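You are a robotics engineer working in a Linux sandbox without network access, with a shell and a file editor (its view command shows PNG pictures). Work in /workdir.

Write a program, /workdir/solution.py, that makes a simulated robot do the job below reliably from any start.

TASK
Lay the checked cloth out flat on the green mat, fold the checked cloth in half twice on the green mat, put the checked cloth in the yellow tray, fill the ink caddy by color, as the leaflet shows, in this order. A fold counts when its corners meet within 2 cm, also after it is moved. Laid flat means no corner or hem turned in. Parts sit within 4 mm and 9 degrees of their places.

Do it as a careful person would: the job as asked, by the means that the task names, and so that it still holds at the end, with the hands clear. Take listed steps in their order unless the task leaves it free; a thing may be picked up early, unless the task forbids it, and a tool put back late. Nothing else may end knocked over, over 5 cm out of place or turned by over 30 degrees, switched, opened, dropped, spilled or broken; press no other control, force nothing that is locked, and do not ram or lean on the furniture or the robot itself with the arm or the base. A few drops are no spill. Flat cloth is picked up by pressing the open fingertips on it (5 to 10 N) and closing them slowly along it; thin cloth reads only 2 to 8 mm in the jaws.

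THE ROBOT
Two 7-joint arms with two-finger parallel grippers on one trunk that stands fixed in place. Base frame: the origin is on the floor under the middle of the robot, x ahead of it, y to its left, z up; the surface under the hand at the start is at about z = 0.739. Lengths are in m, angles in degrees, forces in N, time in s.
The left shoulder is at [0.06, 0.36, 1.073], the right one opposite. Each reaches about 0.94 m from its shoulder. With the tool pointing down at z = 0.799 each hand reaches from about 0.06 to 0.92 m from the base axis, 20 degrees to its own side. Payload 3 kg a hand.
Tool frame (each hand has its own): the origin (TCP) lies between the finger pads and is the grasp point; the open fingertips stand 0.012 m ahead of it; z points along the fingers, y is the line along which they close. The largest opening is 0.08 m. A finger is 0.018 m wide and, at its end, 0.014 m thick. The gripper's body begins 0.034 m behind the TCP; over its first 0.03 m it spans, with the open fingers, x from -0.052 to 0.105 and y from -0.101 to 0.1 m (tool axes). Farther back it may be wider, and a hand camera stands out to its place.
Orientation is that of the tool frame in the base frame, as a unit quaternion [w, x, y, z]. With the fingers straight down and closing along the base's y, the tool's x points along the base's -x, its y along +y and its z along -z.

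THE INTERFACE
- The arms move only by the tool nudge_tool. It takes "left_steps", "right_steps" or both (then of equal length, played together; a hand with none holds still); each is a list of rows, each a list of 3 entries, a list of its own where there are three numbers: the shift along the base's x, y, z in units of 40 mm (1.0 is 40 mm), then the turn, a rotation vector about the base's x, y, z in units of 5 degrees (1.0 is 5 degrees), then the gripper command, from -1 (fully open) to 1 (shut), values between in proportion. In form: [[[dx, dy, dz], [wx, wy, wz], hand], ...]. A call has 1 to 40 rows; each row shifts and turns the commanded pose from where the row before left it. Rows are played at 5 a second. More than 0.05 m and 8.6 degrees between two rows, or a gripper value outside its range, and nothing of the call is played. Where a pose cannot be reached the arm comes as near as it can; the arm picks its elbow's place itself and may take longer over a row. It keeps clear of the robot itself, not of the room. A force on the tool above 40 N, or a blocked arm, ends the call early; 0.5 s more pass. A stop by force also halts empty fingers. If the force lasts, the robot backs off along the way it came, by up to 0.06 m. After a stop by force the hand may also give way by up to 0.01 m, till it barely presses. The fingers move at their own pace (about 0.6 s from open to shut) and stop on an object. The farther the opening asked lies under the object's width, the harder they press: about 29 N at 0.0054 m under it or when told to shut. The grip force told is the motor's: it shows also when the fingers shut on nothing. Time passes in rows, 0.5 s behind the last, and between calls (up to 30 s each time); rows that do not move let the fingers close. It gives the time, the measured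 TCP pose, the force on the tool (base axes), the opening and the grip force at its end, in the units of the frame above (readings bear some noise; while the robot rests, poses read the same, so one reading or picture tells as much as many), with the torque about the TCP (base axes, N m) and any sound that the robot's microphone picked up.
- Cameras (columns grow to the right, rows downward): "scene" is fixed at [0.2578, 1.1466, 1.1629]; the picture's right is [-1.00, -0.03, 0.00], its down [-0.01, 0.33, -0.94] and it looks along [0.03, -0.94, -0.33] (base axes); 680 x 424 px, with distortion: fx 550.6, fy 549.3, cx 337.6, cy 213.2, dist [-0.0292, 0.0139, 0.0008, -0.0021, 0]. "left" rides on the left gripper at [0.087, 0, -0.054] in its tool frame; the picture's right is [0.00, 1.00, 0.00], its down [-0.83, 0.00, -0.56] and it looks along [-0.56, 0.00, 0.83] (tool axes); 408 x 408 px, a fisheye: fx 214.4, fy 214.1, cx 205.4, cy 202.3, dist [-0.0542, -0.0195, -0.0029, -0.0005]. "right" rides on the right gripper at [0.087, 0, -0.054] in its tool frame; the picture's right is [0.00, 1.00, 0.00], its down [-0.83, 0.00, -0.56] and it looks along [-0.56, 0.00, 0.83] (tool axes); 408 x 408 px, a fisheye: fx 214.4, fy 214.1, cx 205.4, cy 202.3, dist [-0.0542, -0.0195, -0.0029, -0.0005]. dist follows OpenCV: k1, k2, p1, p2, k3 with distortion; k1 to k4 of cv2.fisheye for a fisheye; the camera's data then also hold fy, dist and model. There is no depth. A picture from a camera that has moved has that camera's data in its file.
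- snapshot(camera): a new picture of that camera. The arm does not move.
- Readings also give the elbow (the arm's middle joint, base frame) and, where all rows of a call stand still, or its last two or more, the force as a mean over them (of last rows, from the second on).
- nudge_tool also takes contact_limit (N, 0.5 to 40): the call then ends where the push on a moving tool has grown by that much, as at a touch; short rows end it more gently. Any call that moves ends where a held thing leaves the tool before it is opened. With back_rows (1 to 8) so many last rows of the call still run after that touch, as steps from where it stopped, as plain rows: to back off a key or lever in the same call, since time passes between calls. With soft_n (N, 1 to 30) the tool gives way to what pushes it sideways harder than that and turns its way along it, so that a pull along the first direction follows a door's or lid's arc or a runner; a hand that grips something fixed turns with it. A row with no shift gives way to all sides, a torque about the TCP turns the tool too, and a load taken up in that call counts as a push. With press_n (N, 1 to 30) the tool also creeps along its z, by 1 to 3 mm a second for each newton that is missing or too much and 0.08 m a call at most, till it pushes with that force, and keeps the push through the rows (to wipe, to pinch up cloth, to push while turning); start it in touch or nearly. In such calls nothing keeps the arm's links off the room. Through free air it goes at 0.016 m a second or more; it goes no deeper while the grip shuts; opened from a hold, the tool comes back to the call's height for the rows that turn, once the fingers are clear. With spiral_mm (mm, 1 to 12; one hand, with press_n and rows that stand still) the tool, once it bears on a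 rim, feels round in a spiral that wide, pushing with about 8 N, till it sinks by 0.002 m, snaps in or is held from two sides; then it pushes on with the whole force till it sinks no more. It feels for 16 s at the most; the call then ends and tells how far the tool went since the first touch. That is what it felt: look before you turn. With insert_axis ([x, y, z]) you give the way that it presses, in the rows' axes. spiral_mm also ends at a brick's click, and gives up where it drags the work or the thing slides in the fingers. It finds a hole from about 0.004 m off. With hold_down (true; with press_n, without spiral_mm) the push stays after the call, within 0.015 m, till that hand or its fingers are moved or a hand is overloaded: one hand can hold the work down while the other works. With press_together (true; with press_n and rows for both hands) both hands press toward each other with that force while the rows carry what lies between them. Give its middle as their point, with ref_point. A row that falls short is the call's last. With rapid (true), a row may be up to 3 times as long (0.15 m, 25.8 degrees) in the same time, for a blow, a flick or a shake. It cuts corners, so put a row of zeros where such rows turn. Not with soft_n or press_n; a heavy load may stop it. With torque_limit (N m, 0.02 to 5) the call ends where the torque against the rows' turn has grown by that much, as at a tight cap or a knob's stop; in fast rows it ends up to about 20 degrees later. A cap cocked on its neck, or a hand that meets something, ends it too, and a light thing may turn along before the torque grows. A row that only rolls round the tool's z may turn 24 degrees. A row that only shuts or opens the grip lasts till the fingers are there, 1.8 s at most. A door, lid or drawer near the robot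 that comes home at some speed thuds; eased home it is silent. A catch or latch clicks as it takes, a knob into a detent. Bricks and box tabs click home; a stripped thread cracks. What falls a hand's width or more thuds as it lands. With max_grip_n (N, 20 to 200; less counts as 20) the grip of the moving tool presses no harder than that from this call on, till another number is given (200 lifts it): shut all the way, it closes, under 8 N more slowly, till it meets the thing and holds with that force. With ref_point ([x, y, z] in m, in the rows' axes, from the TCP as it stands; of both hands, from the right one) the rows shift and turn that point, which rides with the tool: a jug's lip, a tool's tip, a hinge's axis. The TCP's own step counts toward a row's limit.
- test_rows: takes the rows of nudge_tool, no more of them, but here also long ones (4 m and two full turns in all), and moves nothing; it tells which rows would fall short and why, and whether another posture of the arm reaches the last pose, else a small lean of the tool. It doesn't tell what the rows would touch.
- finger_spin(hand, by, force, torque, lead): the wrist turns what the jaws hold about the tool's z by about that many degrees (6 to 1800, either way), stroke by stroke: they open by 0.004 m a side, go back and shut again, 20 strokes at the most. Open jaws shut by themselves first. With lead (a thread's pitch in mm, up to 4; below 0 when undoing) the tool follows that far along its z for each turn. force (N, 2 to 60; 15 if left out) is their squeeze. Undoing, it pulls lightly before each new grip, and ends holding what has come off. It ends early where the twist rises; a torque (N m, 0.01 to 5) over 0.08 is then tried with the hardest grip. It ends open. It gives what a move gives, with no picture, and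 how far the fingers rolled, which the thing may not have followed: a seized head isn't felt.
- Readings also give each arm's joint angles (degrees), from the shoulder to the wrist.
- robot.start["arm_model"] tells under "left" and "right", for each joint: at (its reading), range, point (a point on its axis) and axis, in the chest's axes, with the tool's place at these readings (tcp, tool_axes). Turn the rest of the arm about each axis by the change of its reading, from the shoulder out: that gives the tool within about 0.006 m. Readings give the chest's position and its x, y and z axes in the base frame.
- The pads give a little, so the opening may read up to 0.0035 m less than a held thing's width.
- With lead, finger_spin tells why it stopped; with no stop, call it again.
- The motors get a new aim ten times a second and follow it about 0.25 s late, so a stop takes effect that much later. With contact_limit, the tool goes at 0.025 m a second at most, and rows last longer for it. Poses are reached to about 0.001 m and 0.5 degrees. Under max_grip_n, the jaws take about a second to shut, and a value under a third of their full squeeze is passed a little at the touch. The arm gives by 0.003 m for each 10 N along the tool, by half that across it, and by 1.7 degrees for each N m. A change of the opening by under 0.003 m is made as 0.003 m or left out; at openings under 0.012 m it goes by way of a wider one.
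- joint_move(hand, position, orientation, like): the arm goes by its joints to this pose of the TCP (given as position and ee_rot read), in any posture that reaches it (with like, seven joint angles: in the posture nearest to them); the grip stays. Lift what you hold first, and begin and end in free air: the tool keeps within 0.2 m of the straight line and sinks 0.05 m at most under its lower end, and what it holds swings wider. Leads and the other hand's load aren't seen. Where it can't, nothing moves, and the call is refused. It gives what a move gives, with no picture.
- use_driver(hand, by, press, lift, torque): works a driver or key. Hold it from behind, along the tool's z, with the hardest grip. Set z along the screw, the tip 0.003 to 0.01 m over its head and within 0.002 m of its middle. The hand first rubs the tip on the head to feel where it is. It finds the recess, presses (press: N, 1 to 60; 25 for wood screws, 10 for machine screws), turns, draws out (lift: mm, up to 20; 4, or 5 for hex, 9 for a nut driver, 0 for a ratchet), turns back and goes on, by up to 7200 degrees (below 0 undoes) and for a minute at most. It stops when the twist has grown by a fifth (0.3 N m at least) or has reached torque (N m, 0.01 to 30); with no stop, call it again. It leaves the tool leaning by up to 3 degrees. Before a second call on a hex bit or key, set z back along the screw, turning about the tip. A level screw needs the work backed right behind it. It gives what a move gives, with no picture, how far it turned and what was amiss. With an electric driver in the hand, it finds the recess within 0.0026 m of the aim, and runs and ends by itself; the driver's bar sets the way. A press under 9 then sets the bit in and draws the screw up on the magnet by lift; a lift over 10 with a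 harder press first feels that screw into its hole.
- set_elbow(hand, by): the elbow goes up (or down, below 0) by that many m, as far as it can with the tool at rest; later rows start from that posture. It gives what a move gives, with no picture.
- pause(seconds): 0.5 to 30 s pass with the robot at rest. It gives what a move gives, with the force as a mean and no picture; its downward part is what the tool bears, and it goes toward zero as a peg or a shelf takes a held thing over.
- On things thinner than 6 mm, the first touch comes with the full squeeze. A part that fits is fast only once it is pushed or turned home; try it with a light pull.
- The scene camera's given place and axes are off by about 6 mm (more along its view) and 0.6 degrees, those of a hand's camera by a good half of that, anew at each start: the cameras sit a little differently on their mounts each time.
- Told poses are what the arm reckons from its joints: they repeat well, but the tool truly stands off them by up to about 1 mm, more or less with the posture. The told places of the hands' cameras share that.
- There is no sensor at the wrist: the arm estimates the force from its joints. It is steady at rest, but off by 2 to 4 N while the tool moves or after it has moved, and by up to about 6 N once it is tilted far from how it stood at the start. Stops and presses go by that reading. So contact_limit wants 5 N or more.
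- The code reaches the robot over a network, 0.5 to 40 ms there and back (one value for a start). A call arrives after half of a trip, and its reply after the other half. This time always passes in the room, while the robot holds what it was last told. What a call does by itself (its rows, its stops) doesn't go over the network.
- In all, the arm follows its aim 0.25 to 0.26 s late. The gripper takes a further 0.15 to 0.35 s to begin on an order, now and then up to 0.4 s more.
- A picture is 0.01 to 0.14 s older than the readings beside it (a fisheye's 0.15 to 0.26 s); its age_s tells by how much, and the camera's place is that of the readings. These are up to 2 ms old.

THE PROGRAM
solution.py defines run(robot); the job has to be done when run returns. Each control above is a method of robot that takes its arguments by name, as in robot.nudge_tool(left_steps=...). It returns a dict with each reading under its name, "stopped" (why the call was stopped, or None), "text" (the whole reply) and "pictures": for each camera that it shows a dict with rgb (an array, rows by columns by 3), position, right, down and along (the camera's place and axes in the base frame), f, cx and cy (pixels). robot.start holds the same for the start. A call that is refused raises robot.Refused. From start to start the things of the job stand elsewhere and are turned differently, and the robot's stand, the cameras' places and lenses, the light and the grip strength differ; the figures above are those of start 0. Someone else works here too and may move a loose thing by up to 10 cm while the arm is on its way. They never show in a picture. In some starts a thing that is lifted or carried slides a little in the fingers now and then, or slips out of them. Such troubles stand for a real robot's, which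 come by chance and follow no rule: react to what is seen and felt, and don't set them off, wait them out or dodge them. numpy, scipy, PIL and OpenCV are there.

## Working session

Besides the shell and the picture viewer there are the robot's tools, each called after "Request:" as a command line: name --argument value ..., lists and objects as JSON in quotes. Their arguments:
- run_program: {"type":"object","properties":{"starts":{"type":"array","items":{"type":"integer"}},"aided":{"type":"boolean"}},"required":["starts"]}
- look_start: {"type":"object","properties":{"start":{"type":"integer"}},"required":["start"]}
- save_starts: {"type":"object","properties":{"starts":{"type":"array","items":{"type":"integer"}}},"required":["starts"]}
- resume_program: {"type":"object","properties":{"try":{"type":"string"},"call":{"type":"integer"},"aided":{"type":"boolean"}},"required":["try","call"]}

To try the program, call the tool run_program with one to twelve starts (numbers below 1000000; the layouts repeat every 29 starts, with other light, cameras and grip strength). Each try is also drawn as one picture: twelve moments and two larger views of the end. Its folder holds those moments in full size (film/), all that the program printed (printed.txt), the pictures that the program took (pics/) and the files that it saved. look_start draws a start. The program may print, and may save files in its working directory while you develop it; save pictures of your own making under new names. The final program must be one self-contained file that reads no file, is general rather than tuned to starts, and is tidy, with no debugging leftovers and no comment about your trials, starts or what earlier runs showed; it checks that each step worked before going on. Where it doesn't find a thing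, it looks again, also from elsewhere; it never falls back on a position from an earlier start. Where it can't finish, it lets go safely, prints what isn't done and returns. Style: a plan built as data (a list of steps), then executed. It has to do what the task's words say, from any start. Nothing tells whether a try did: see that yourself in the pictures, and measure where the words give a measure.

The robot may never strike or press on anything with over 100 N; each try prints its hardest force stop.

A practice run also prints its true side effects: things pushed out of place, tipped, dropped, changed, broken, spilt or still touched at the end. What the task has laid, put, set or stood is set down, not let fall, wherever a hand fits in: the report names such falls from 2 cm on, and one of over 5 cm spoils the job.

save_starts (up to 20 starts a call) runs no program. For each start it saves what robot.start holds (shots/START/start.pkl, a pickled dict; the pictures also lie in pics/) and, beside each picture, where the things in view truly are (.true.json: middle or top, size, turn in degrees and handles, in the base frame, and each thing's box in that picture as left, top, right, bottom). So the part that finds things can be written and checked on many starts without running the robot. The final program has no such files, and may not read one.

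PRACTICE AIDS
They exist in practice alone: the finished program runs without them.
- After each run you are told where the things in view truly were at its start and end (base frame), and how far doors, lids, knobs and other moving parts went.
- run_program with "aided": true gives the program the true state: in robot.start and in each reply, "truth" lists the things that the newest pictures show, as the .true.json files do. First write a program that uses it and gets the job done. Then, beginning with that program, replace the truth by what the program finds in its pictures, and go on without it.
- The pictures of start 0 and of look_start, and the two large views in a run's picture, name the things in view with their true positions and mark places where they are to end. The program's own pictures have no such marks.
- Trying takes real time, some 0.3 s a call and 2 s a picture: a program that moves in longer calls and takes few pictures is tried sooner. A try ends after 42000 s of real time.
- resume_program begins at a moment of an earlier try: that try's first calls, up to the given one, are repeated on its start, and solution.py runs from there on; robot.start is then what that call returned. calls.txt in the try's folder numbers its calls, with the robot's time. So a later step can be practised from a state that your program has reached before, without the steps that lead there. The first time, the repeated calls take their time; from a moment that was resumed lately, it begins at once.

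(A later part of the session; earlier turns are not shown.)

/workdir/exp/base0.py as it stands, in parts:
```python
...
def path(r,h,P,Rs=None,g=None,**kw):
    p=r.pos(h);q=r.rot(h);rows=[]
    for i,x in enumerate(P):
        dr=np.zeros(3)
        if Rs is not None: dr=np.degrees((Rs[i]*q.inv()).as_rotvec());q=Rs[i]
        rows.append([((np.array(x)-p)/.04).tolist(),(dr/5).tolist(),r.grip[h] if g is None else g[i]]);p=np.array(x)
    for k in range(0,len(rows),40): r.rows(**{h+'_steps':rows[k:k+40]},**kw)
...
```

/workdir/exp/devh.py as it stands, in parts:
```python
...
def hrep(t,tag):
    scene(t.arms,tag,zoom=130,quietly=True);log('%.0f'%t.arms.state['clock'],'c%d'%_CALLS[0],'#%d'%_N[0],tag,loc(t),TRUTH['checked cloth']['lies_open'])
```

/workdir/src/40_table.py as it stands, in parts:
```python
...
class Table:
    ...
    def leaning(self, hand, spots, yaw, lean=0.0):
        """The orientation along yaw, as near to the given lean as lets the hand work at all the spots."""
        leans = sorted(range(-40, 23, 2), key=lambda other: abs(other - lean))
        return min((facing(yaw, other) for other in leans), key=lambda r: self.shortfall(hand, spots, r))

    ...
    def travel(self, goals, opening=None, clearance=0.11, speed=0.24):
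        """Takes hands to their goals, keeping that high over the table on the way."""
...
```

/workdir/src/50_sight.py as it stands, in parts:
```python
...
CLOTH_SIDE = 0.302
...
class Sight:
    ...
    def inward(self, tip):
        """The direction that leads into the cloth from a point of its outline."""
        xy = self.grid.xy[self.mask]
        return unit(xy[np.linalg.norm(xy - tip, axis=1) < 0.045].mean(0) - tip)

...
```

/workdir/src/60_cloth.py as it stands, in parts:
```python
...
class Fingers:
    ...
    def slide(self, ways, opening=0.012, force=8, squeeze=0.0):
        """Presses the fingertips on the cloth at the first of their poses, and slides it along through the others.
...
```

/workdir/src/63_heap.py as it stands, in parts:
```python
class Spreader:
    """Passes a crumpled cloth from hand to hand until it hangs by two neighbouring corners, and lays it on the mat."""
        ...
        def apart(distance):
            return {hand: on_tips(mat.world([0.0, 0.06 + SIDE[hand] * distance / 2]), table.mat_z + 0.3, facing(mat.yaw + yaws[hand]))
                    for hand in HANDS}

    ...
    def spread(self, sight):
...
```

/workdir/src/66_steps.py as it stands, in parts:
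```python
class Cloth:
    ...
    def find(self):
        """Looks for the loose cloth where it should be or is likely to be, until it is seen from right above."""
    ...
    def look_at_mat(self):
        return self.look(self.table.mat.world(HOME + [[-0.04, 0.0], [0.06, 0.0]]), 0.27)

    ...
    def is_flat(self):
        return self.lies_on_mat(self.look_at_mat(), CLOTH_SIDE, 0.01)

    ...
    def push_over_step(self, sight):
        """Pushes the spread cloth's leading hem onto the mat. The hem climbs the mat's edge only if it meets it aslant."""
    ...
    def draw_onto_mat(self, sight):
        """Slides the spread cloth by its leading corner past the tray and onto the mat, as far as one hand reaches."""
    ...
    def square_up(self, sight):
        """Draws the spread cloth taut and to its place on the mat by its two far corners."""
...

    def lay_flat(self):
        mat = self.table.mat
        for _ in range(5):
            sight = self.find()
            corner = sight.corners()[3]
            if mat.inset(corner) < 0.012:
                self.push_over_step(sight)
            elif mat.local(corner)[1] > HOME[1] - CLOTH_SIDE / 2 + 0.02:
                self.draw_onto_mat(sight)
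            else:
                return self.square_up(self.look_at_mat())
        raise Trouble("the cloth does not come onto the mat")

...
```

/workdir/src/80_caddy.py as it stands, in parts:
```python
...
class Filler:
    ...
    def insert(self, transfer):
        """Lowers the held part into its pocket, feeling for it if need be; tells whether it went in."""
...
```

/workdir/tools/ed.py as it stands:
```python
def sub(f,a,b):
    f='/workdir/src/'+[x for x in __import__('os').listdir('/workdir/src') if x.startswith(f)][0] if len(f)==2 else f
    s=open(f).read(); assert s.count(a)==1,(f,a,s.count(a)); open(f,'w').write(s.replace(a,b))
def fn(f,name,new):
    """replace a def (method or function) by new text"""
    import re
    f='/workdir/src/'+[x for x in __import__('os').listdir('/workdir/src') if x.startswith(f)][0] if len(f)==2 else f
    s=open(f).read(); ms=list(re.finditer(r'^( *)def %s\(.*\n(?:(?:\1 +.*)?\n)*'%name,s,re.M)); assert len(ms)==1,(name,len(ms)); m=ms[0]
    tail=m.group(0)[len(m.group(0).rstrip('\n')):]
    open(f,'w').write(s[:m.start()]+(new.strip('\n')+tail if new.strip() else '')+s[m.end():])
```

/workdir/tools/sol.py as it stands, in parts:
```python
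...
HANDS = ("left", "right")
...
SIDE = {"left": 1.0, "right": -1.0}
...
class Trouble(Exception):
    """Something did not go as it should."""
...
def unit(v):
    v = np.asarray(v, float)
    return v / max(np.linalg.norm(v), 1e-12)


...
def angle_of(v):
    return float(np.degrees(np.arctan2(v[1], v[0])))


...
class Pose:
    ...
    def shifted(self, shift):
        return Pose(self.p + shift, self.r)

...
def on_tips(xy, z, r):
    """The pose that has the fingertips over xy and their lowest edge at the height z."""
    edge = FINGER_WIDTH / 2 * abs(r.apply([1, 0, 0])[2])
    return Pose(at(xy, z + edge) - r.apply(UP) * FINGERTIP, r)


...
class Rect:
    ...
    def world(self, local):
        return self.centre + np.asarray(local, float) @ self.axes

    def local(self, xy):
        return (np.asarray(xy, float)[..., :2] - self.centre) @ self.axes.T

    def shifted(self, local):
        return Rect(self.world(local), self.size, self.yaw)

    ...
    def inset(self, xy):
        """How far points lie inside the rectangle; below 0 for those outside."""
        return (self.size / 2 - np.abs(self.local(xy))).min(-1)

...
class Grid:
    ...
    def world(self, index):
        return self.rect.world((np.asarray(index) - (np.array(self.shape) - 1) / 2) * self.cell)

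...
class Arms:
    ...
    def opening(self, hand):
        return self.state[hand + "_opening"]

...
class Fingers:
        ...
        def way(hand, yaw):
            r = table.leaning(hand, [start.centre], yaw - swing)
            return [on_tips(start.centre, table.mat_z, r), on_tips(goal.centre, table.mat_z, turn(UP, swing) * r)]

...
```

```bash
cd /workdir && cat src/00_head.py src/30_arms.py src/50_sight.py && cat exp/e61.py exp/devh.py exp/dev.py && cat tools/build.sh
```

```text
"""Lay out, fold twice and stow the checked cloth, then fill the ink caddy by colour.

Lengths are in metres and angles in degrees, in the robot's base frame.
"""
from collections.abc import Callable
from contextlib import suppress
from dataclasses import dataclass
from functools import cache
from itertools import product

import cv2
import numpy as np
from scipy import ndimage
from scipy.optimize import least_squares, minimize
from scipy.spatial import cKDTree
from scipy.spatial.transform import Rotation

HANDS = ("left", "right")
OTHER = {"left": "right", "right": "left"}
SIDE = {"left": 1.0, "right": -1.0}
UP = np.array([0.0, 0.0, 1.0])
ROUGH_TABLE_Z = 0.739
FULL_OPENING = 0.08
FINGERTIP = 0.013
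FINGER_WIDTH = 0.018
FINGER_THICKNESS = 0.014
CAMERA = np.array([0.087, 0.0, -0.054])
BODY_CORNERS = np.array(list(product((-0.052, 0.105), (-0.101, 0.101), (-0.034, -0.1))))


class Trouble(Exception):
    """Something did not go as it should."""


# ---------------------------------------------------------------- arms

class Arms:
    """Moves the two hands by absolute poses and openings, and takes their cameras' pictures."""
    ROW_TIME = 0.2
    WRIST_BACK, WRIST_ASIDE = 0.207, 0.088
    STRETCH_RANGE = (0.235, 0.712)

    def __init__(self, robot):
        self.robot = robot
        self.state = robot.start
        chest = np.array(robot.start["chest position"])
        self.shoulder = {h: chest + [0.06, 0.36 * SIDE[h], 0.0] for h in HANDS}
        self.asked_opening = {h: FULL_OPENING for h in HANDS}
        self.mount = {h: np.zeros(6) for h in HANDS}

    def pose(self, hand):
        w, x, y, z = self.state[hand + "_ee_rot"]
        return Pose(np.array(self.state[hand + "_position"]), Rotation.from_quat([x, y, z, w]))

    def opening(self, hand):
        return self.state[hand + "_opening"]

    def picture(self, hand):
        data = self.robot.snapshot(camera=hand)["pictures"][hand]
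        return Picture(data, self.pose(hand), self.opening(hand), self.mount[hand])

    def bearing(self, hand, xy):
        return angle_of(np.asarray(xy)[:2] - self.shoulder[hand][:2])

    def twist(self, hand, pose):
        """How far the wrist is rolled from the middle of its range."""
        return wrap(pose.yaw - self.bearing(hand, pose.p) + 45 * SIDE[hand])

    def reserve(self, hand, *poses):
        """How much reach is left at the worst of the poses; below 0 where one is out of reach."""
        least = np.inf
        for pose in poses:
            x, y, z = pose.r.inv().apply(self.shoulder[hand] - pose.p)
            stretch = np.hypot(np.hypot(x, y) - self.WRIST_ASIDE, z + self.WRIST_BACK)
            least = min(least, stretch - self.STRETCH_RANGE[0], self.STRETCH_RANGE[1] - stretch,
                        (152 - abs(self.twist(hand, pose))) * 0.004)
        return least

    def within_reach(self, hand, pose, reserve=0.02):
        """The pose, shifted along the line from the shoulder as little as it takes to reach it."""
        outward = at(heading(self.bearing(hand, pose.p)), 0)
        options = (pose.shifted(outward * shift) for shift in sorted(np.arange(-100, 60) * 0.005, key=abs))
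        return next((option for option in options if self.reserve(hand, option) >= reserve), pose)

    @staticmethod
    def row(last, pose, opening):
        return [((pose.p - last.p) / 0.04).tolist(), ((pose.r * last.r.inv()).as_rotvec(degrees=True) / 5).tolist(),
                float(np.clip(1 - 2 * opening / FULL_OPENING, -1, 1))]

    def can_reach(self, hand, poses):
        """Whether the robot says that the hand gets through all the poses."""
        rows = [self.row(last, pose, self.asked_opening[hand]) for last, pose in zip([self.pose(hand)] + poses, poses)]
        return "fall short" not in self.robot.test_rows(**{hand + "_steps": rows})["text"]

    def play(self, tracks, **options):
        """Plays a list of (pose, opening) for each hand, a row for each entry. Tells why it stopped, if it did."""
        rows = {}
        for hand, track in tracks.items():
            before = [self.pose(hand)] + [pose for pose, _ in track]
            rows[hand] = [self.row(last, *entry) for last, entry in zip(before, track)]
            self.asked_opening[hand] = track[-1][1]
        for first in range(0, max(map(len, rows.values())), 40):
            steps = {hand + "_steps": rows[hand][first:first + 40] for hand in rows}
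            self.state = self.robot.nudge_tool(**steps, **options)
            if self.state["stopped"]:
                break
        return self.state["stopped"]

    def between(self, hand, start, goal, share):
        """A pose on the way to the goal, with the wrist rolling the way round that its range allows."""
        roll = (self.twist(hand, goal) - self.twist(hand, start)
                + wrap(self.bearing(hand, goal.p) - self.bearing(hand, start.p)))
        if abs(wrap(goal.yaw - start.yaw)) < 20:
            roll = wrap(goal.yaw - start.yaw)
        pose = start.towards(Pose(goal.p, turn(UP, -roll) * goal.r), share)
        return Pose(pose.p, turn(UP, roll * share) * pose.r)

    def glide(self, goals, speed=0.2, opening=None, **options):
        """One straight move of each given hand, easing off at the end. Tells why it stopped, if it did."""
        starts = {hand: self.pose(hand) for hand in goals}
        rows = 1.0
        for hand, goal in goals.items():
            distance, angle = starts[hand].gap(self.between(hand, starts[hand], goal, 0.1))
            rows = max(rows, 10 * distance / (speed * self.ROW_TIME), 10 * angle / 7.5)
        pace = np.ones(int(np.ceil(rows)))
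        if speed > 0.06 and rows > 1:
            pace = np.r_[0.5, pace[1:], 0.45, 0.15]
        shares = np.cumsum(pace) / pace.sum()
        return self.play({hand: [(self.between(hand, starts[hand], goal, share),
                                  self.asked_opening[hand] if opening is None else opening) for share in shares]
                          for hand, goal in goals.items()}, **options)

    def move(self, goals, speed=0.2, opening=None, within=0.004):
        """Brings each given hand to its goal, or raises Trouble."""
        for _ in range(3):
            stopped = self.glide(goals, speed, opening)
            gaps = np.array([self.pose(hand).gap(goal) for hand, goal in goals.items()]).max(0)
            if gaps[0] <= within and gaps[1] <= 0.5 + 400 * within:
                return
            if stopped and "force" in stopped:
                raise Trouble("a hand met something on its way")
        if gaps[0] > within + 0.006 or gaps[1] > 5:
            raise Trouble("a hand cannot reach its goal")

    def lift(self, hands, height, speed=0.15):
        self.move({hand: self.pose(hand).raised(height) for hand in hands}, speed, within=0.01)

    def set_opening(self, hands, opening, **options):
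        return self.play({hand: [(self.pose(hand), opening)] for hand in hands}, **options)

    def swing_elbow_out(self, hand):
        """Close to the shoulder, the arm presses steadily only with its elbow low."""
        above = self.state[hand + "_elbow"][2] - self.shoulder[hand][2]
        if np.linalg.norm((self.pose(hand).p - self.shoulder[hand])[:2]) < 0.42 and above > 0.18:
            self.state = self.robot.set_elbow(hand=hand, by=0.16 - above)

    def is_wound_up(self, hand, way):
        """Whether a joint would come near the end of its range on the way."""
        start, angles = self.pose(hand), self.state[hand + "_joint angles"]
        if abs(angles[0] + wrap(self.bearing(hand, way[-1].p) - self.bearing(hand, start.p))) > 160:
            return True
        return angles[5] < 5 and not self.can_reach(hand, [
            self.between(hand, last, pose, share) for last, pose in zip([start] + way, way) for share in (0.33, 0.67, 1.0)])

    def unwind(self, hand, pose):
        """Brings the hand to the pose by the arm's joints, with the elbow up over the shoulder."""
        self.state = self.robot.joint_move(hand=hand, position=pose.p.tolist(), like=[0, 0, 0, 130, 0, 55, 0],
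                                           orientation=np.roll(pose.r.as_quat(), 1).tolist())

    def touch_down(self, hand, goal, force=5.0, speed=0.015):
        """Goes slowly towards the goal until the hand meets something; tells whether it did."""
        return bool(self.glide({hand: goal}, speed, contact_limit=force))


# ---------------------------------------------------------------- seeing the cloth and the tray

CLOTH_SIDE = 0.302
CLOTH_THICKNESS = 0.0011
CHECK_PERIOD = CLOTH_SIDE / 12
TRAY_SIDE = 0.195
TRAY_RIM = 0.028
TRAY_FLOOR = 0.004
LAUNDRY_HEIGHT = 0.038


def table_view(table, pictures, z, cell):
    """The mat and the table to its left in the plan view, in true colours: grid, colours and what is in view."""
    mat = table.mat
    grid = Grid(Rect(mat.world([0.125, 0.22]), np.array([0.65, 0.96]), mat.yaw), cell)
    rgb, seen = plan_view(pictures, grid, z)
    return grid, without_cast(rgb, seen & (mat.inset(grid.xy) < -0.01)), seen


def tray_in(table, picture):
    """The tray's rim, fitted to those of its edges that nothing covers; None where too little of it shows."""
    grid, rgb, seen = table_view(table, [picture], table.z + TRAY_RIM, 0.002)
    patches = grid.patches(grid.opened(grid.closed(seen & (yellowness(rgb) > 0.1), 0.004), 0.004), 0.3 * TRAY_SIDE ** 2)
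    if not patches:
        return None
    outline = grid.outline(patches[0])
    covered = grid.grown(~seen, 0.006) | grid.grown(grid.opened(redness(rgb) > 0.2, 0.002), 0.022)
    edges = outline[grid.read(covered, outline) < 0.5]
    box = Rect.around(outline)

    def placed(v):
        return Rect(box.centre + v[:2] / 1000, np.full(2, TRAY_SIDE), box.yaw + v[2])

    def misses(v):
        return 1000 * np.r_[placed(v).inset(edges), np.minimum(placed(v).inset(outline), 0)]

    tray = placed(least_squares(misses, np.zeros(3), loss="soft_l1").x)
    return tray if np.sum(np.abs(tray.inset(edges)) < 0.005) * grid.cell > 1.5 * TRAY_SIDE else None


class Sight:
    """The cloth as the pictures show it in the plan view."""

    def __init__(self, table, pictures, height=0.002):
        grid, rgb, seen = table_view(table, pictures, table.mat_z + height, 0.0015)
        self.grid, self.seen, self.pictures = grid, seen, pictures
        yellow = grid.opened(seen & (yellowness(rgb) > 0.1), 0.006)
        self.laundry = grid.opened(seen & (blueness(rgb) > 0.1) & (table.mat.inset(grid.xy) < -0.005), 0.004)
        self.red = red = np.where(seen, redness(rgb), 0.0)
        checks = grid.opened(red > 0.2, 0.002)
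        checked = grid.closed((red > 0.07) & grid.grown(checks, 0.012), 0.014)
        inset = table.mat.inset(grid.xy)
        mask = seen & (greenness(rgb) < 0.1) & (checked | (inset > 0.005)) & ~yellow & ~self.laundry
        patches = grid.patches(grid.opened(mask, 0.003) & grid.grown(checks, 0.03), 0.003)
        if not patches:
            raise Trouble("the cloth is not to be seen")
        self.mask = ndimage.binary_fill_holes(patches[0])
        self.area = grid.area(self.mask)
        self.middle = grid.xy[self.mask].mean(0)
        self.outline = grid.outline(self.mask)
        self.edges = self.outline[grid.read(grid.grown(seen, -0.005), self.outline) > 0.5]
        self.rect = Rect.along(self.outline).seen_along(table.mat.yaw)

    def extent(self, frame, aside):
        """Where the cloth begins and ends along the frame's first axis, that far aside of it."""
        local = frame.local(self.outline)
        band = local[np.abs(local[:, 1] - aside) < 0.012, 0]
        if not (np.any(band < 0) and np.any(band > 0)):
            raise Trouble("the cloth does not lie as it should")
        return np.median(band[band < 0]), np.median(band[band > 0])

    def halfway(self, frame, aside):
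        """The place along the frame's first axis that has as many checks before it as behind it."""
        begin, end = self.extent(frame, aside)
        band = Grid(Rect(frame.world([(begin + end) / 2, aside]), np.array([end - begin - 0.004, CHECK_PERIOD]),
                         frame.yaw), 0.001)
        stripes = self.grid.read(self.red, band.xy).mean(1)
        along = frame.local(band.xy[:, 0])[:, 0]
        wave = (stripes - ndimage.gaussian_filter1d(stripes, 20)) * np.exp(-2j * np.pi * along / CHECK_PERIOD)
        phase = np.unwrap(np.angle(ndimage.gaussian_filter1d(wave, 14, mode="constant")))
        count = along / CHECK_PERIOD + phase / (2 * np.pi)
        stripe_edge = np.round(count[0] + count[-1] - 0.5) / 2 + 0.25
        return np.interp(stripe_edge, count, along)

    def corners(self):
        """The outline's outermost points towards the corners of its rectangle."""
        outward = np.sign(self.rect.local(self.rect.corners()))
        return self.outline[(self.rect.local(self.outline) @ outward.T).argmax(0)]

    def inward(self, tip):
        """The direction that leads into the cloth from a point of its outline."""
        xy = self.grid.xy[self.mask]
        return unit(xy[np.linalg.norm(xy - tip, axis=1) < 0.045].mean(0) - tip)

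    def far_hem(self):
        """A frame between the two far corners, its first axis pointing away from the cloth."""
        left, right = self.corners()[[0, 3]]
        return Rect((left + right) / 2, self.rect.size, angle_of(left - right) - 90)

    def corner_gaps(self):
        """How far the cloth stays from each corner of its rectangle."""
        return cKDTree(self.outline).query(self.rect.corners())[0]

    def follow(self, frame, outline):
        """Where a frame has gone, judged by a part of the outline that was seen with it before."""
        local, edges = frame.local(outline), cKDTree(self.edges)

        def moved(v):
            return Rect(frame.centre + v[:2] / 1000, frame.size, frame.yaw + v[2] / 2)

        def misses(v):
            return np.r_[edges.query(moved(v).world(local))[0] * 1000, 0.1 * v]

        v = np.zeros(3)
        for scale in (6.0, 1.5):
            v = least_squares(misses, v, loss="cauchy", f_scale=scale).x
        return moved(v)


_mp=make_plan
def make_plan(r):
    p=_mp(r)[:2]
    for s in p: s.attempts=1
    return p
def loc(t):
    c=true_cloth();return mm(np.c_[t.mat.local(c),c[:,2]-t.mat_z])
def hrep(t,tag):
    scene(t.arms,tag,zoom=130,quietly=True);log('%.0f'%t.arms.state['clock'],'c%d'%_CALLS[0],'#%d'%_N[0],tag,loc(t),TRUTH['checked cloth']['lies_open'])
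# ---- development hooks
import pickle, os, time, sys, traceback
_T0 = time.time(); _N = [0]; TRUTH = {}
np.set_printoptions(precision=4, suppress=True, linewidth=200)
def log(*a):
    with open('log.txt', 'a') as f: print(*a, file=f)
_picture = Arms.picture
def _pic(self, hand):
    o = self.robot.snapshot(camera=hand)
    for t in o.get('truth') or []: TRUTH.setdefault(t['name'], {}).update(t)
    p = Picture(o["pictures"][hand], self.pose(hand), self.opening(hand), self.mount[hand])
    names = [f.name for f in traceback.extract_stack()[:-1] if f.filename == __file__ or 'solution' in f.filename]
    names = [n for n in names if n not in ('run', 'look_at', 'look_from', '<listcomp>', '<lambda>', '_w')]
    _N[0] += 1; p.number = _N[0]
    pickle.dump(dict(o, tool=(p.tool.p, p.tool.r.as_quat()), opening=p.opening, mount=self.mount[hand], clock=self.state['clock'], table=getattr(self, 'tab', None) and self.tab.mat and (self.tab.mat.centre, self.tab.mat.size, self.tab.mat.yaw, self.tab.mat_z)),
                open('snap%03d_%s_%s.pkl' % (_N[0], hand[0], '.'.join(names[-2:])), 'wb'))
    return p
Arms.picture = _pic
_play = Arms.play
def _pl(self, tracks, **k):
    s = _play(self, tracks, **k)
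    extra = [l for l in self.state['text'].split('\n') if not l.startswith(('stops so far', 'left_', 'right_', 'chest', 'clock', 'left joints', 'right joints'))]
    with open('moves.txt', 'a') as f:
        print('%.1f' % self.state['clock'], '%.0f' % (time.time() - _T0), '.'.join(x.name for x in traceback.extract_stack()[-5:-1]), k, *[(h, len(t), t[-1][0].p, self.pose(h).p, '%.1f' % self.pose(h).gap(t[-1][0])[1], self.opening(h), self.state[h + '_gripper_force'], self.state[h + '_contact_force'], self.state[h + '_joint angles']) for h, t in tracks.items()], extra, file=f)
    if extra and 'as much as was asked' not in extra[0] and not ('press_n' in k and 'left the tool' in extra[0]): log('   !! %.1f' % self.state['clock'], '.'.join(x.name for x in traceback.extract_stack()[-4:-1]), ' | '.join(extra)[:110])
    return s
Arms.play = _pl
_tinit = Table.__init__
def _ti(self, arms): _tinit(self, arms); arms.tab = self
Table.__init__ = _ti
_survey = Table.survey
def _sv(self):
    key = '/workdir/exp/cal_%s.pkl' % os.getcwd().split('start')[-1]
    if self.arms.robot.start.get('clock', 1) > 0:
        c, s, y, self.mat_z, self.arms.mount = pickle.load(open(key, 'rb')); self.mat = Rect(c, s, y); self.edge = -0.2045
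        self.arms.asked_opening = {h: self.arms.opening(h) if self.arms.state[h + '_gripper_force'] < 2 else 0 for h in HANDS}
        return
    _survey(self)
    pickle.dump((self.mat.centre, self.mat.size, self.mat.yaw, self.mat_z, self.arms.mount), open(key, 'wb'))
    log('survey', self.mat, '%.4f' % self.mat_z, self.arms.mount, TRUTH.get('green mat'))
Table.survey = _sv
def true_cloth():
    return np.array(TRUTH['checked cloth']['own_corners']) if 'checked cloth' in TRUTH else None
def mm(v): return str((np.asarray(v) * 1000).round().astype(int).tolist()).replace(' ', '')
def variant():
    k = int(open('/workdir/exp/k').read()); open('/workdir/exp/k', 'w').write(str(k + 1)); return k
def scene(a, tag='', focus=None, zoom=70, quietly=False):
    o = a.robot.snapshot(camera='scene')
    for t in o.get('truth') or []: TRUTH.setdefault(t['name'], {}).update(t)
    _N[0] += 1
    c = TRUTH.get('checked cloth')
    if focus is None and c: focus = np.array(c['centre']) + [0, 0, 0.02]
    pickle.dump(dict(o, focus=focus, zoom=zoom), open('snap%03d_s_%s.pkl' % (_N[0], tag), 'wb'))
    if c and tag and not quietly: log('  #%d %s' % (_N[0], tag), (true_cloth() * 1000).round().astype(int).tolist(), 'top', c['top_z'], 'open', c['lies_open'])
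    return true_cloth()
def quiet(f):
    def _w(robot):
        try: f(robot)
        except Exception as e:
            open('crash.txt', 'w').write(traceback.format_exc()); print('CRASH', repr(e), [(x.name, x.lineno) for x in traceback.extract_tb(e.__traceback__)[-4:]])
    return _w
def fold_report():
    c = true_cloth() * 1000
    m, t = TRUTH['green mat'], TRUTH.get('yellow tray')
    ref = t if t and np.linalg.norm(c.mean(0)[:2] / 1000 - (t.get('centre') or t['top'])[:2]) < 0.14 else m
    c = np.c_[Rect(np.zeros(2), 0, wrap(ref['yaw'], 90)).local(c), c[:, 2]]
    D = np.linalg.norm(c[:, None] - c, axis=-1); P = np.linalg.norm((c[:, None] - c)[..., :2], axis=-1)
    if D.max() < 90: return 'ALL4 %.0f ' % D.max() + mm((c[[2, 3, 0]] - c[1]) / 1000) + ' x%.0f' % c[0, 0]
    for pairs in (((0, 1), (3, 2)), ((0, 3), (1, 2))):
        if max(D[p] for p in pairs) < 90: return 'HALF ' + mm([(c[i] - c[j]) / 1000 for i, j in pairs])
    return 'sides ' + str([int(D[i, i - 1]) for i in range(4)])
def watch(cls, name, pic=True):
    f = getattr(cls, name)
    def _w(self, *a, **k):
        try: return f(self, *a, **k)
        finally:
            ar = self.arms
            aided = 'truth' in ar.robot.start
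            if aided: scene(ar, name, quietly=True)
            log('%.0f' % ar.state['clock'], 'c%d' % _CALLS[0], '#%d' % _N[0], name, *[round(ar.opening(h) * 1000, 1) for h in HANDS if 0 < ar.opening(h) < 0.012], *([fold_report(), 'top %.0f' % (1000 * (TRUTH['checked cloth']['top_z'] - ar.tab.mat_z)), TRUTH['checked cloth']['lies_open']] if aided else []))
    setattr(cls, name, _w)
_CALLS = [0]
_ainit = Arms.__init__
class _Counted:
    def __init__(s, r): s._r = r
    def __getattr__(s, n):
        v = getattr(s._r, n)
        if n in ('start', 'Refused'): return v
        _CALLS[0] += 1; return v
def _ai(self, robot): _ainit(self, _Counted(robot))
Arms.__init__ = _ai
_sinit = Sight.__init__
def _si(self, table, pictures, *a, **k):
    _sinit(self, table, pictures, *a, **k); r = self.rect
    log('   sight', [p.number for p in pictures], 'at', mm(table.mat.local(r.centre)), 'size', mm(r.size), 'yaw %.1f' % (r.yaw - table.mat.yaw), 'area %.2f' % (self.area / CLOTH_SIDE ** 2), 'gaps', mm(self.corner_gaps()))
Sight.__init__ = _si
_follow = Sight.follow
def _fo(self, frame, outline):
    m = _follow(self, frame, outline); log('   follow', mm(frame.local(m.world([0.15, 0])) - [0.15, 0]), '%.1f' % (m.yaw - frame.yaw)); return m
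Sight.follow = _fo
for _n in ('pinch', 'unpleat', 'pat', 'slide', 'let_go'): watch(Fingers, _n)
watch(Fingers, 'take_overhang')
START = int(os.getcwd().split('start')[-1])
def closeup(t, xy, yaw, hand=None, h=0.022):
    a = t.arms; r = facing(yaw, 22)
    pose = on_tips(np.asarray(xy)[:2] + 0.005 * heading(yaw), t.mat_z + h, r)
    hand = hand or max(HANDS, key=lambda k: min(a.reserve(k, pose), 0.05) + 0.001 * SIDE[k])
    if a.reserve(hand, pose) < 0.01: return
    t.make_room(hand, xy); t.travel({hand: pose}, FULL_OPENING); a.picture(hand)
#!/bin/bash
# build.sh [extra files appended]
cd /workdir; cat src/*.py "$@" > solution.py; cat src/*.py > tools/sol.py
if [ $# -gt 0 ]; then echo 'run = quiet(run)' >> solution.py; fi
python3 -m py_compile solution.py
```

```bash
cd /workdir && sed -n 1,261p src/40_table.py | grep -n "def \|^class " ; cat exp/devc.py exp/e47.py exp/e52.py; ls -t exp | head -20
```

```text
3:def greenness(rgb):
8:def redness(rgb):
13:def yellowness(rgb):
18:def blueness(rgb):
23:def without_cast(rgb, bare_table):
42:def rough_mat(pictures):
57:    def placed(v):
64:def mat_edge_pixels(picture):
80:class Table:
83:    def __init__(self, arms):
89:    def z(self):
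92:    def shortfall(self, hand, spots, r):
97:    def leaning(self, hand, spots, yaw, lean=0.0):
102:    def stance(self, spots, yaws, hands=HANDS):
104:        def strain(option):
114:    def rest_pose(self, hand, clear_of):
120:    def make_room(self, hand, xy):
127:    def withdraw(self):
130:    def hands_clear(self):
133:    def travel(self, goals, opening=None, clearance=0.11, speed=0.24):
135:        def lifted(pose):
150:    def unwind(self, hand):
156:    def way_to(self, hand, goal):
164:    def short_of_leaflet(self, pose):
171:    def look_from(self, hand, pose):
177:    def look_at(self, hand, xy, height, yaw=None, lean=-12.0):
184:    def nearer_hand(self, xy):
187:    def find_mat(self):
199:    def survey(self):
214:    def find_edge(self):
222:    def feel_mat(self, hand, pictures):
234:    def fit_cameras(self, views, height_felt):
237:        def unpack(v):
242:        def misses(v):
PRESS=8
_ch=Cloth.choose_hold
def _c(self,*a):
    r=_ch(self,*a);log('   hold',r[0].hand,r[0].yaw,r[0].lean,'%.2f'%r[1],r[2]);return r
Cloth.choose_hold=_c
_to=Fingers.take_overhang
def _t(self,hold,*a):
    try: _to(self,hold,*a)
    finally: self.arms.picture(hold.hand);log('   tilt %.0f'%np.degrees(np.arccos(-self.arms.pose(hold.hand).r.apply(UP)[2])))
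Fingers.take_overhang=_t
def rep(a,tag):
    scene(a,tag,quietly=True);log('%.0f'%a.state['clock'],'c%d'%_CALLS[0],'#%d'%_N[0],tag,fold_report(),'top %.0f'%(1000*(TRUTH['checked cloth']['top_z']-a.tab.mat_z)))
def d_press(t,f,xy,yaw,force,rows=10,opening=0.0,floor=None,to=None,hands=HANDS):
    a=t.arms; floor=t.mat_z if floor is None else floor
    hand,rs=t.stance([xy]+([to] if to is not None else []),[yaw],hands); r=rs[0]
    t.make_room(hand,xy)
    p={hand:on_tips(xy,floor,r)}
    f.hover(p,opening);f.land(p)
    s=a.pose(hand); d=at(to-xy,0) if to is not None else np.zeros(3)
    a.play({hand:[(Pose(s.p+d*k,r),opening) for k in np.r_[0,np.linspace(0,1,rows)]]},press_n=force,insert_axis=[0,0,-1])
    rep(a,'  down')
    a.lift([hand],0.04)
class _S:
    def smooth(self, start, end, floor, hands=HANDS):
        """Smooths the cloth from start to end, in strokes of one finger while the other holds it down."""
        ahead, length = unit(end - start), np.linalg.norm(end - start) - FINGER_THICKNESS
        strokes = int(np.ceil(length / FULL_OPENING))
        stride = length / strokes
        spots = [start + ahead * (FINGER_THICKNESS / 2 + stride * k) for k in range(strokes)]
        hand, rs = self.table.stance([xy + ahead * stride / 4 for xy in spots], [angle_of(ahead) + 90], hands)
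        self.table.make_room(hand, min(start, end, key=lambda xy: SIDE[hand] * xy[1]))
        for xy, r in zip(spots, rs):
            pose = {hand: on_tips(xy, floor, r)}
            self.hover(pose, 0.002, 0.09 if xy is spots[0] else 0.0)
            self.land(pose)
            self.arms.play({hand: [(self.arms.pose(hand).shifted(at(ahead, 0) * opening / 2), opening)
                                   for opening in np.linspace(0.01, stride, 9)]}, press_n=PRESS, insert_axis=[0, 0, -1])
            self.arms.lift([hand], self.HOVER)

Fingers.smooth=_S.smooth
_print=print
def print(*a,**k):
    if 'file' in k: return _print(*a,**k)
    log('>>',*a)
    if not a[0].startswith('Done'): _print(*a)
for _n in ('fold_again','stow'): watch(Cloth,_n)
_mp=make_plan
def make_plan(r):
    p=_mp(r)[:5]
    for s in p: s.attempts=1
    return p
cal_211.pkl
cal_205.pkl
cal_216.pkl
cal_203.pkl
cal_215.pkl
cal_214.pkl
cal_208.pkl
cal_206.pkl
cal_212.pkl
cal_204.pkl
cal_217.pkl
cal_213.pkl
e70.py
cal_24.pkl
cal_22.pkl
cal_18.pkl
cal_17.pkl
cal_7.pkl
cal_21.pkl
cal_16.pkl
```

```bash
cd /workdir && sed -n 80,186p src/40_table.py; cat exp/e60.py exp/e70.py; cat exp/devs.py; cat exp/e59.py | head -60
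```

```text
class Table:
    """Knows where the mat lies and how high, and brings the hands and their cameras about over it."""

    def __init__(self, arms):
        self.arms = arms
        self.mat = self.edge = None
        self.mat_z = ROUGH_TABLE_Z + MAT_THICKNESS

    @property
    def z(self):
        return self.mat_z - MAT_THICKNESS

    def shortfall(self, hand, spots, r):
        """How much reach the hand lacks to work at all the spots with this orientation."""
        poses = [on_tips(xy, self.mat_z + height, r) for xy in spots for height in (0.0, 0.1)]
        return max(0.018 - self.arms.reserve(hand, *poses), 0.0)

    def leaning(self, hand, spots, yaw, lean=0.0):
        """The orientation along yaw, as near to the given lean as lets the hand work at all the spots."""
        leans = sorted(range(-40, 23, 2), key=lambda other: abs(other - lean))
        return min((facing(yaw, other) for other in leans), key=lambda r: self.shortfall(hand, spots, r))

    def stance(self, spots, yaws, hands=HANDS):
        """The hand that suits work at the spots best, and its orientation at each: along one of the yaws or against it."""
        def strain(option):
            hand, rs = option
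            twist = max(abs(self.arms.twist(hand, on_tips(xy, self.z, r))) for xy, r in zip(spots, rs))
            distance = np.linalg.norm(np.mean(spots, 0) - self.arms.shoulder[hand][:2])
            return (max(200 * self.shortfall(hand, [xy], r) + 8 * (1 + r.apply(UP)[2]) for xy, r in zip(spots, rs))
                    + (twist / 150) ** 2 + abs(distance - 0.5))

        return min(((hand, [self.leaning(hand, [xy], yaw + flip) for xy in spots])
                    for hand, yaw, flip in product(hands, yaws, (0, 180))), key=strain)

    def rest_pose(self, hand, clear_of):
        """A place for an idle hand, up and well to its own side of the given point."""
        aside = np.clip(SIDE[hand] * clear_of[1] + 0.42, 0.30, 0.85)
        xy = np.array([0.38, SIDE[hand] * aside])
        return Pose(at(xy, self.z + 0.27), facing(self.arms.bearing(hand, xy)))

    def make_room(self, hand, xy):
        """Takes the other hand out of the way of work at xy, unless it holds something."""
        other = OTHER[hand]
        now, rest = self.arms.pose(other), self.rest_pose(other, xy)
        if self.arms.asked_opening[other] and SIDE[other] * (rest.p[1] - now.p[1]) > 0.07:
            self.travel({other: rest})

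    def withdraw(self):
        self.travel({hand: self.rest_pose(hand, self.mat.centre) for hand in HANDS}, FULL_OPENING, clearance=0.15)

    def hands_clear(self):
        return all(self.arms.pose(hand).p[2] > self.z + 0.15 for hand in HANDS)

    def travel(self, goals, opening=None, clearance=0.11, speed=0.24):
        """Takes hands to their goals, keeping that high over the table on the way."""
        def lifted(pose):
            return pose.raised(max(0.0, self.z + clearance - pose.p[2]))

        arms = self.arms
        if any(arms.pose(hand).p[2] < self.z + clearance - 0.01 for hand in goals):
            arms.move({hand: lifted(arms.pose(hand)) for hand in goals}, speed, within=0.01)
        for hand, goal in goals.items():
            if arms.asked_opening[hand] and arms.is_wound_up(hand, self.way_to(hand, lifted(goal))):
                self.unwind(hand)
            for pose in self.way_to(hand, lifted(goal))[:-1]:
                arms.move({hand: pose}, speed, within=0.02)
        arms.move({hand: lifted(pose) for hand, pose in goals.items()}, speed, opening, within=0.008)
        if any(pose.p[2] < self.z + clearance for pose in goals.values()):
            arms.move(goals, min(speed, 0.15))

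    def unwind(self, hand):
        ahead = Pose(at(self.arms.shoulder[hand][:2] + [0.44, 0.0], self.z + 0.3), facing(0))
        self.make_room(hand, ahead.p)
        self.arms.glide({hand: Pose(ahead.p, self.arms.pose(hand).r)})
        self.arms.unwind(hand, ahead)

    def way_to(self, hand, goal):
        """The poses that lead to the goal. Where the straight way leaves the arm's reach, the hand turns at an easy distance."""
        arms, start = self.arms, self.arms.pose(hand)
        if arms.reserve(hand, *(arms.between(hand, start, goal, share) for share in np.linspace(0.1, 0.9, 9))) >= 0:
            return [goal]
        easy = arms.shoulder[hand][:2] + 0.55 * heading(arms.bearing(hand, (start.p + goal.p) / 2))
        return [Pose(at(easy, max(start.p[2], goal.p[2])), r) for r in (start.r, goal.r)] + [goal]

    def short_of_leaflet(self, pose):
        """The pose, drawn back as far as it takes to keep the gripper off the leaflet, which leans behind the mat."""
        corners = pose.p + pose.r.apply(BODY_CORNERS)
        x, y = self.mat.local(corners).T
        excess = (x - MAT_SIZE[0] / 2 - (corners[:, 2] - self.z) / LEAFLET_SLOPE).max() + 0.02
        return pose.shifted(at(self.mat.axes[0], 0) * -excess) if excess > 0 and y.min() < 0.19 else pose

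    def look_from(self, hand, pose):
        pose = self.arms.within_reach(hand, self.short_of_leaflet(pose))
        self.make_room(hand, pose.p)
        self.travel({hand: pose}, FULL_OPENING if self.arms.asked_opening[hand] else 0.0)
        return self.arms.picture(hand)

    def look_at(self, hand, xy, height, yaw=None, lean=-12.0):
        """A picture of the spot xy from about that height."""
        yaw = self.arms.bearing(hand, xy) if yaw is None else yaw
        eye = at(xy - heading(yaw) * 0.05 * height, self.z + height)
        poses = [Pose(eye - r.apply(CAMERA), r) for r in (facing(yaw, lean + more) for more in (0, 7, 14))]
        return self.look_from(hand, max(poses, key=lambda pose: min(self.arms.reserve(hand, pose), 0.02)))

    def nearer_hand(self, xy):
        return min(HANDS, key=lambda hand: abs(np.linalg.norm(xy - self.arms.shoulder[hand][:2]) - 0.45))

def run(robot):
    a=Arms(robot);t=Table(a);t.survey();c=Cloth(t);mat=t.mat;f=c.fingers
    k=variant()
    s=c.look_at_mat();shape(t,'start')
    corner=s.corners()[3];closeup(t,corner+mat.axes[0]*-0.02,mat.yaw+100)
    if k==0:
        start=s.corners()[0]+np.array([-0.06,-0.06])@s.rect.axes;goal=start+mat.axes[1]*0.07
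    elif k==1:
        start=corner+np.array([-0.025,0.016])@s.rect.axes;goal=start+mat.axes[1]*0.045
    hand,rs=t.stance([start,goal],[mat.yaw+90]);t.make_room(hand,start)
    f.slide({hand:[on_tips(xy,t.mat_z,r) for xy,r in zip((start,goal),rs)]},force=5)
    shape(t,'slid');s=c.look_at_mat()
    corner=s.corners()[3];closeup(t,corner+mat.axes[0]*-0.02,mat.yaw+100)
for _n in ('fold_again','stow'): watch(Cloth,_n)
def rib(c,tip,middle,W=0.046,D=0.044):
    t,a,f=c.table,c.arms,c.fingers
    inward=unit(middle-tip);spot=tip+D*inward
    hand,rs=t.stance([spot],[angle_of(inward)]);r=rs[0]
    if not is_clear(t,on_tips(spot,t.mat_z,r)): r=turn(UP,180)*r;log('flip',t.shortfall(hand,[spot],r))
    t.make_room(hand,spot);p={hand:on_tips(spot,t.mat_z,r)}
    f.hover(p,W);f.pinch(p,W);a.picture(hand)
    f.land(p)
    a.play({hand:[(a.pose(hand),o) for o in np.arange(0.012,W+0.012,0.005)]},press_n=5)
    a.lift([hand],0.03);a.picture(hand);hrep(t,'rib')
def is_clear(t,pose):
    corners=pose.p+pose.r.apply(BODY_CORNERS);x,y=t.mat.local(corners).T;z=corners[:,2]-t.z
    return (x-z/LEAFLET_SLOPE).max()<0.185 and not np.any((y<-0.21)&(z<0.07))
def run(robot):
    a=Arms(robot);t=Table(a);t.survey();c=Cloth(t)
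    hrep(t,'begin');shape(t,'begin')
    s=c.look_at_mat()
    for k in (1,2): rib(c,s.corners()[k],s.middle)
    shape(t,'ribbed');c.look_at_mat()
    c.fold_once();c.fold_again();c.stow()
def shape(t,tag):
    scene(t.arms,tag,zoom=110,quietly=True);c=true_cloth()*1000;D=np.linalg.norm(c[:,None]-c,axis=-1)
    log('%.0f'%t.arms.state['clock'],'c%d'%_CALLS[0],'#%d'%_N[0],tag,[int(D[i,i-1]) for i in range(4)],[int(D[0,2]),int(D[1,3])],'top %.0f'%(1000*(TRUTH['checked cloth']['top_z']-t.mat_z)),TRUTH['checked cloth']['lies_open'])
def stretch(c,spots,by,force=8):
    t,a,f=c.table,c.arms,c.fingers
    out=unit(spots['left']-spots['right'])
    starts={h:on_tips(xy,t.mat_z,t.leaning(h,[xy],angle_of(-out*SIDE[h]))) for h,xy in spots.items()}
    t.travel({h:p.shifted(at(out*SIDE[h]*0.02,0.12)) for h,p in starts.items()})
    f.hover(starts,0.012);f.land(starts)
    st=a.play({h:[(Pose(a.pose(h).p+at(out*SIDE[h]*d,0),p.r),0.012) for d in np.r_[0,0,np.linspace(0,by/2,10),by/2,by/2]] for h,p in starts.items()},press_n=force)
    shape(t,'  pulled');log('   ',st,[a.state[h+'_contact_force'] for h in HANDS])
    a.lift(HANDS,0.03)
def push(self,sight,squeeze,slant=12):
        table, mat, f, a = self.table, self.table.mat, self.fingers, self.arms
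        far,near=sight.corners()[[3,2]]
        hem=Rect(near+unit(far-near)*0.06,np.zeros(2),angle_of(far-near))
        x,y=mat.local(hem.centre);log('hem',mm([x,y]),'%.1f'%(hem.yaw-mat.yaw))
        frames=[hem,Rect(mat.world([x+0.01,min(y,0.215)]),hem.size,mat.yaw+slant),Rect(mat.world([x+0.02,0.16]),hem.size,mat.yaw+slant),Rect(mat.world([x+0.02,0.155]),hem.size,mat.yaw+4)]
        spots=[fr.world([0,0.065]) for fr in frames]
        hand,rs=table.stance(spots,[hem.yaw+90])
        table.make_room(hand,spots[-1])
        way=[on_tips(xy,table.z,turn(UP,fr.yaw-hem.yaw)*rs[0]) for xy,fr in zip(spots,frames)]
        f.hover({hand:way[0]},0.07);f.land({hand:way[0]})
        for leg in range(1,len(way)):
            distance, angle = way[leg - 1].gap(way[leg])
            shares = np.r_[0, np.linspace(0, 1, int(max(distance / 0.008, angle / 2, 3)) + 1)]
            sunk=a.pose(hand).p[2]-way[leg-1].p[2]
            a.play({hand:[(way[leg-1].towards(way[leg],s).raised(sunk),0.07-(squeeze if leg<3 else 0)) for s in shares]},press_n=5)
            hrep(table,'leg%d'%leg)
        a.lift([hand],0.03)
def run(robot):
    a=Arms(robot);t=Table(a);t.survey();c=Cloth(t);mat=t.mat
    s=c.look([mat.world([-0.02,0.34])],0.3);hrep(t,'start')
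    push(c,s,0.004*(variant()//2%2));hrep(t,'pushed')
    s=c.look([mat.world([-0.06,0.25])],0.2)
```

```bash
cd /workdir && grep -l "stretch(c" exp/*.py; ls runs | tail -70 | tr '\n' ' '; ls runs/106_start4 | head -50; cat runs/106_start4/log.txt | cut -c1-200; tail -n 25 runs/106_start4/solution.py 2>/dev/null
```

```text
exp/devs.py
exp/e56.py
104_start116 104_start117 104_start118 104_start119 104_start121 104_start123 104_start124 104_start125 104_start126 104_start127 104_start128 104_start130 105_start125 106_start4 107_start4 108_start4 109_start4 110_start27 111_start13 111_start22 111_start25 112_start22 112_start24 112_start51 112_start53 113_start11 113_start123 113_start13 113_start19 113_start22 113_start23 113_start24 113_start25 113_start26 113_start27 113_start3 113_start6 114_start22 115_start22 116_start123 116_start22 116_start25 116_start26 116_start3 116_start51 116_start53 116_start80 117_start16 117_start17 117_start18 117_start21 117_start22 117_start24 117_start25 117_start26 117_start28 117_start7 118_start4 119_start203 119_start204 119_start205 119_start206 119_start208 119_start211 119_start212 119_start213 119_start214 119_start215 119_start216 119_start217 calls.txt
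crash.txt
film
film.png
log.txt
moves.txt
pics
printed.txt
snap001_s_begin.pkl
snap002_r_look_at_mat.look.pkl
snap003_r_look_at_mat.look.pkl
snap004_s_slide.pkl
snap005_s_squared.pkl
snap006_r_look_at_mat.look.pkl
snap007_r_look_at_mat.look.pkl
snap008_s_  pulled.pkl
snap009_s_str02.pkl
snap010_r_look_at_mat.look.pkl
snap011_r_look_at_mat.look.pkl
snap012_s_  pulled.pkl
snap013_s_str13.pkl
snap014_r_look_at_mat.look.pkl
snap015_r_look_at_mat.look.pkl
snap016_s_  pulled.pkl
snap017_s_str01.pkl
snap018_r_look_at_mat.look.pkl
snap019_r_look_at_mat.look.pkl
solution.py
168 c1 #1 begin [275, 287, 287, 283] [411, 389] top 20 0.95
   sight [2, 3] at [-1,17] size [291,292] yaw 2.1 area 0.94 gaps [5,15,1,4]
199 c20 #4 slide 11.8 sides [274, 285, 287, 284] top 20 0.95
199 c21 #5 squared [274, 285, 287, 284] [410, 389] top 20 0.95
   sight [6, 7] at [11,29] size [291,295] yaw 0.8 area 0.94 gaps [2,18,2,4]
224 c36 #8   pulled [288, 292, 290, 288] [429, 390] top 20 0.97
    None [[-1.6, 1.1, 8.8], [2.1, 1.7, 8.4]]
225 c38 #9 str02 [282, 292, 288, 286] [422, 389] top 20 0.96
   sight [10, 11] at [14,33] size [293,298] yaw 0.2 area 0.96 gaps [1,19,4,5]
251 c53 #12   pulled [301, 301, 293, 295] [408, 434] top 9 1.0
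    None [[3.4, -0.3, 7.2], [-3.6, 1.6, 7.6]]
252 c55 #13 str13 [286, 289, 289, 285] [401, 411] top 16 0.94
   sight [14, 15] at [20,29] size [289,291] yaw 1.9 area 0.93 gaps [10,3,5,2]
281 c70 #16   pulled [291, 287, 289, 305] [410, 419] top 10 0.95
    None [[-5.6, 0.8, 8.7], [4.3, -0.3, 8.6]]
282 c72 #17 str01 [285, 287, 292, 295] [407, 412] top 16 0.94
   sight [18, 19] at [19,31] size [291,289] yaw 1.7 area 0.95 gaps [3,3,2,1]
   !! 300.3 travel.move.glide left hand out of reach, approached as far as the arm can: row 24 (row 24: the arm would meet the other arm; sh
   !! 301.2 travel.move.glide left hand out of reach, approached as far as the arm can: row 1 (row 1: the arm would meet the other arm; shor
   !! 301.9 travel.move.glide left hand out of reach, approached as far as the arm can: row 1 (row 1: the arm would meet the other arm; shor
>> CRASH Trouble('a hand cannot reach its goal') [('run', 2123), ('stretch', 2111), ('travel', 567), ('move', 390)]
    if not a[0].startswith('Done'): _print(*a)
for _n in ('fold_again','stow'): watch(Cloth,_n)
def shape(t,tag):
    scene(t.arms,tag,zoom=110,quietly=True);c=true_cloth()*1000;D=np.linalg.norm(c[:,None]-c,axis=-1)
    log('%.0f'%t.arms.state['clock'],'c%d'%_CALLS[0],'#%d'%_N[0],tag,[int(D[i,i-1]) for i in range(4)],[int(D[0,2]),int(D[1,3])],'top %.0f'%(1000*(TRUTH['checked cloth']['top_z']-t.mat_z)),TRUTH['checked cloth']['lies_open'])
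def stretch(c,spots,by,force=8):
    t,a,f=c.table,c.arms,c.fingers
    out=unit(spots['left']-spots['right'])
    starts={h:on_tips(xy,t.mat_z,t.leaning(h,[xy],angle_of(-out*SIDE[h]))) for h,xy in spots.items()}
    t.travel({h:p.shifted(at(out*SIDE[h]*0.02,0.12)) for h,p in starts.items()})
    f.hover(starts,0.012);f.land(starts)
    st=a.play({h:[(Pose(a.pose(h).p+at(out*SIDE[h]*d,0),p.r),0.012) for d in np.r_[0,0,np.linspace(0,by/2,10),by/2,by/2]] for h,p in starts.items()},press_n=force)
    shape(t,'  pulled');log('   ',st,[a.state[h+'_contact_force'] for h in HANDS])
    a.lift(HANDS,0.03)
def run(robot):
    a=Arms(robot);t=Table(a);t.survey();c=Cloth(t)
    shape(t,'begin')
    c.square_up(c.look_at_mat());shape(t,'squared')
    for i,j in ((0,2),(1,3),(0,1),(2,3),(1,2),(0,3)):
        s=c.look_at_mat();C=s.corners();P=C+np.array([unit(s.middle-x) for x in C])*0.028
        full=CLOTH_SIDE*(2**0.5 if j-i==2 else 1)
        stretch(c,{'left':P[i],'right':P[j]},full-np.linalg.norm(C[i]-C[j])+0.012);shape(t,'str%d%d'%(i,j))
    c.square_up(c.look_at_mat());shape(t,'squared')
    c.fold_once();c.is_halved();c.fold_again();c.is_quartered()
run = quiet(run)
```

```bash
cd /workdir && python3 - <<'E'
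import sys; sys.path.insert(0,'tools')
from ed import *
fn('66','lay_flat','''    def pull_taut(self, diagonal):
        """Slides two opposite corners of the spread cloth apart."""
        table, sight, ways = self.table, self.look_at_mat(), {}
        corners = sight.corners()[diagonal]
        for hand, corner in zip(HANDS, corners):
            outward = unit(corner - corners.mean(0))
            spots = [corner + 0.018 * sight.inward(corner), corners.mean(0) + outward * (CLOTH_SIDE / np.sqrt(2) - 0.014)]
            r = table.leaning(hand, spots, angle_of(-outward))
            ways[hand] = [on_tips(xy, table.mat_z, r) for xy in spots]
        table.travel({hand: way[0].shifted([0, 0.02 * SIDE[hand], 0.12]) for hand, way in ways.items()})
        self.fingers.slide(ways, 0.004)

    def lay_flat(self):
        mat = self.table.mat
        for _ in range(6):
            sight = self.find()
            corner = sight.corners()[3]
            if sight.area < 0.5 * CLOTH_SIDE ** 2:
                self.middle = mat.world(HOME)
                Spreader(self.fingers).spread(sight)
            elif mat.inset(corner) < 0.012:
                self.push_over_step(sight)
            elif mat.local(corner)[1] > HOME[1] - CLOTH_SIDE / 2 + 0.02:
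                self.draw_onto_mat(sight)
            else:
                if not self.is_flat():
                    self.pull_taut([0, 2])
                    self.pull_taut([1, 3])
                return self.square_up(self.look_at_mat())
        raise Trouble("the cloth does not come onto the mat")
''')
E
cat > exp/e71.py <<'E'
def hwatch(cls,name):
    f=getattr(cls,name)
    def _w(self,*a,**k):
        r=None
        try:
            r=f(self,*a,**k);return r
        finally: hrep(self.table,name+' '+' '.join('%s%.1f'%(h[0],1000*self.arms.opening(h)) for h in HANDS if self.arms.opening(h)<0.02)+(' -> %.3f'%r if r else ''))
    setattr(cls,name,_w)
for _n in ('take_tip','trail','stretch','spread'): hwatch(Spreader,_n)
for _n in ('pull_taut','square_up'): hwatch(Cloth,_n)
_print=print
E
sed -i "s/^for _n in ('pinch', 'unpleat', 'pat', 'slide', 'let_go'): watch(Fingers, _n)/WATCH = ('pinch', 'unpleat', 'pat', 'slide', 'let_go')\nfor _n in WATCH: watch(Fingers, _n)/" exp/dev.py
sed -i '/^_print=print$/d' exp/e71.py
tools/build.sh exp/dev.py exp/devh.py exp/devc.py exp/e47.py exp/e71.py exp/e61.py; cat tools/sn.py | head -40
```

```text
import sys
from common import *
# usage: sn.py [-s size] [-c cols] run[,n,n-m..] ...
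args=sys.argv[1:];size=300;cols=4
while args[0].startswith('-'):
    if args[0]=='-s': size=int(args[1])
    if args[0]=='-c': cols=int(args[1])
    args=args[2:]
ims=[]
for run in args:
  run,*sel=run.split(',')
  S=set()
  for s in sel:
    a,*b=s.split('-');S|=set(range(int(a),int(b[0] if b else a)+1))
  for n,o in snaps(run):
    if S and int(n.split('_')[0]) not in S: continue
    im=pic(o)['rgb']
    if im.shape[1]>500:
        c=o.get('focus')
        if c is None: im=im[80:340,130:390]
        else:
            u,v=project(pic(o),c).astype(int);r=o.get('zoom',110);u=np.clip(u,r,680-r);v=np.clip(v,r,424-r);im=im[v-r:v+r,u-r:u+r]
    else: im=im[::-1,::-1]
    ims.append(lab(cv2.resize(im,(size,size),interpolation=cv2.INTER_AREA if im.shape[0]>size else cv2.INTER_CUBIC),n[:size//10]))
save('a',grid(ims,cols))
```

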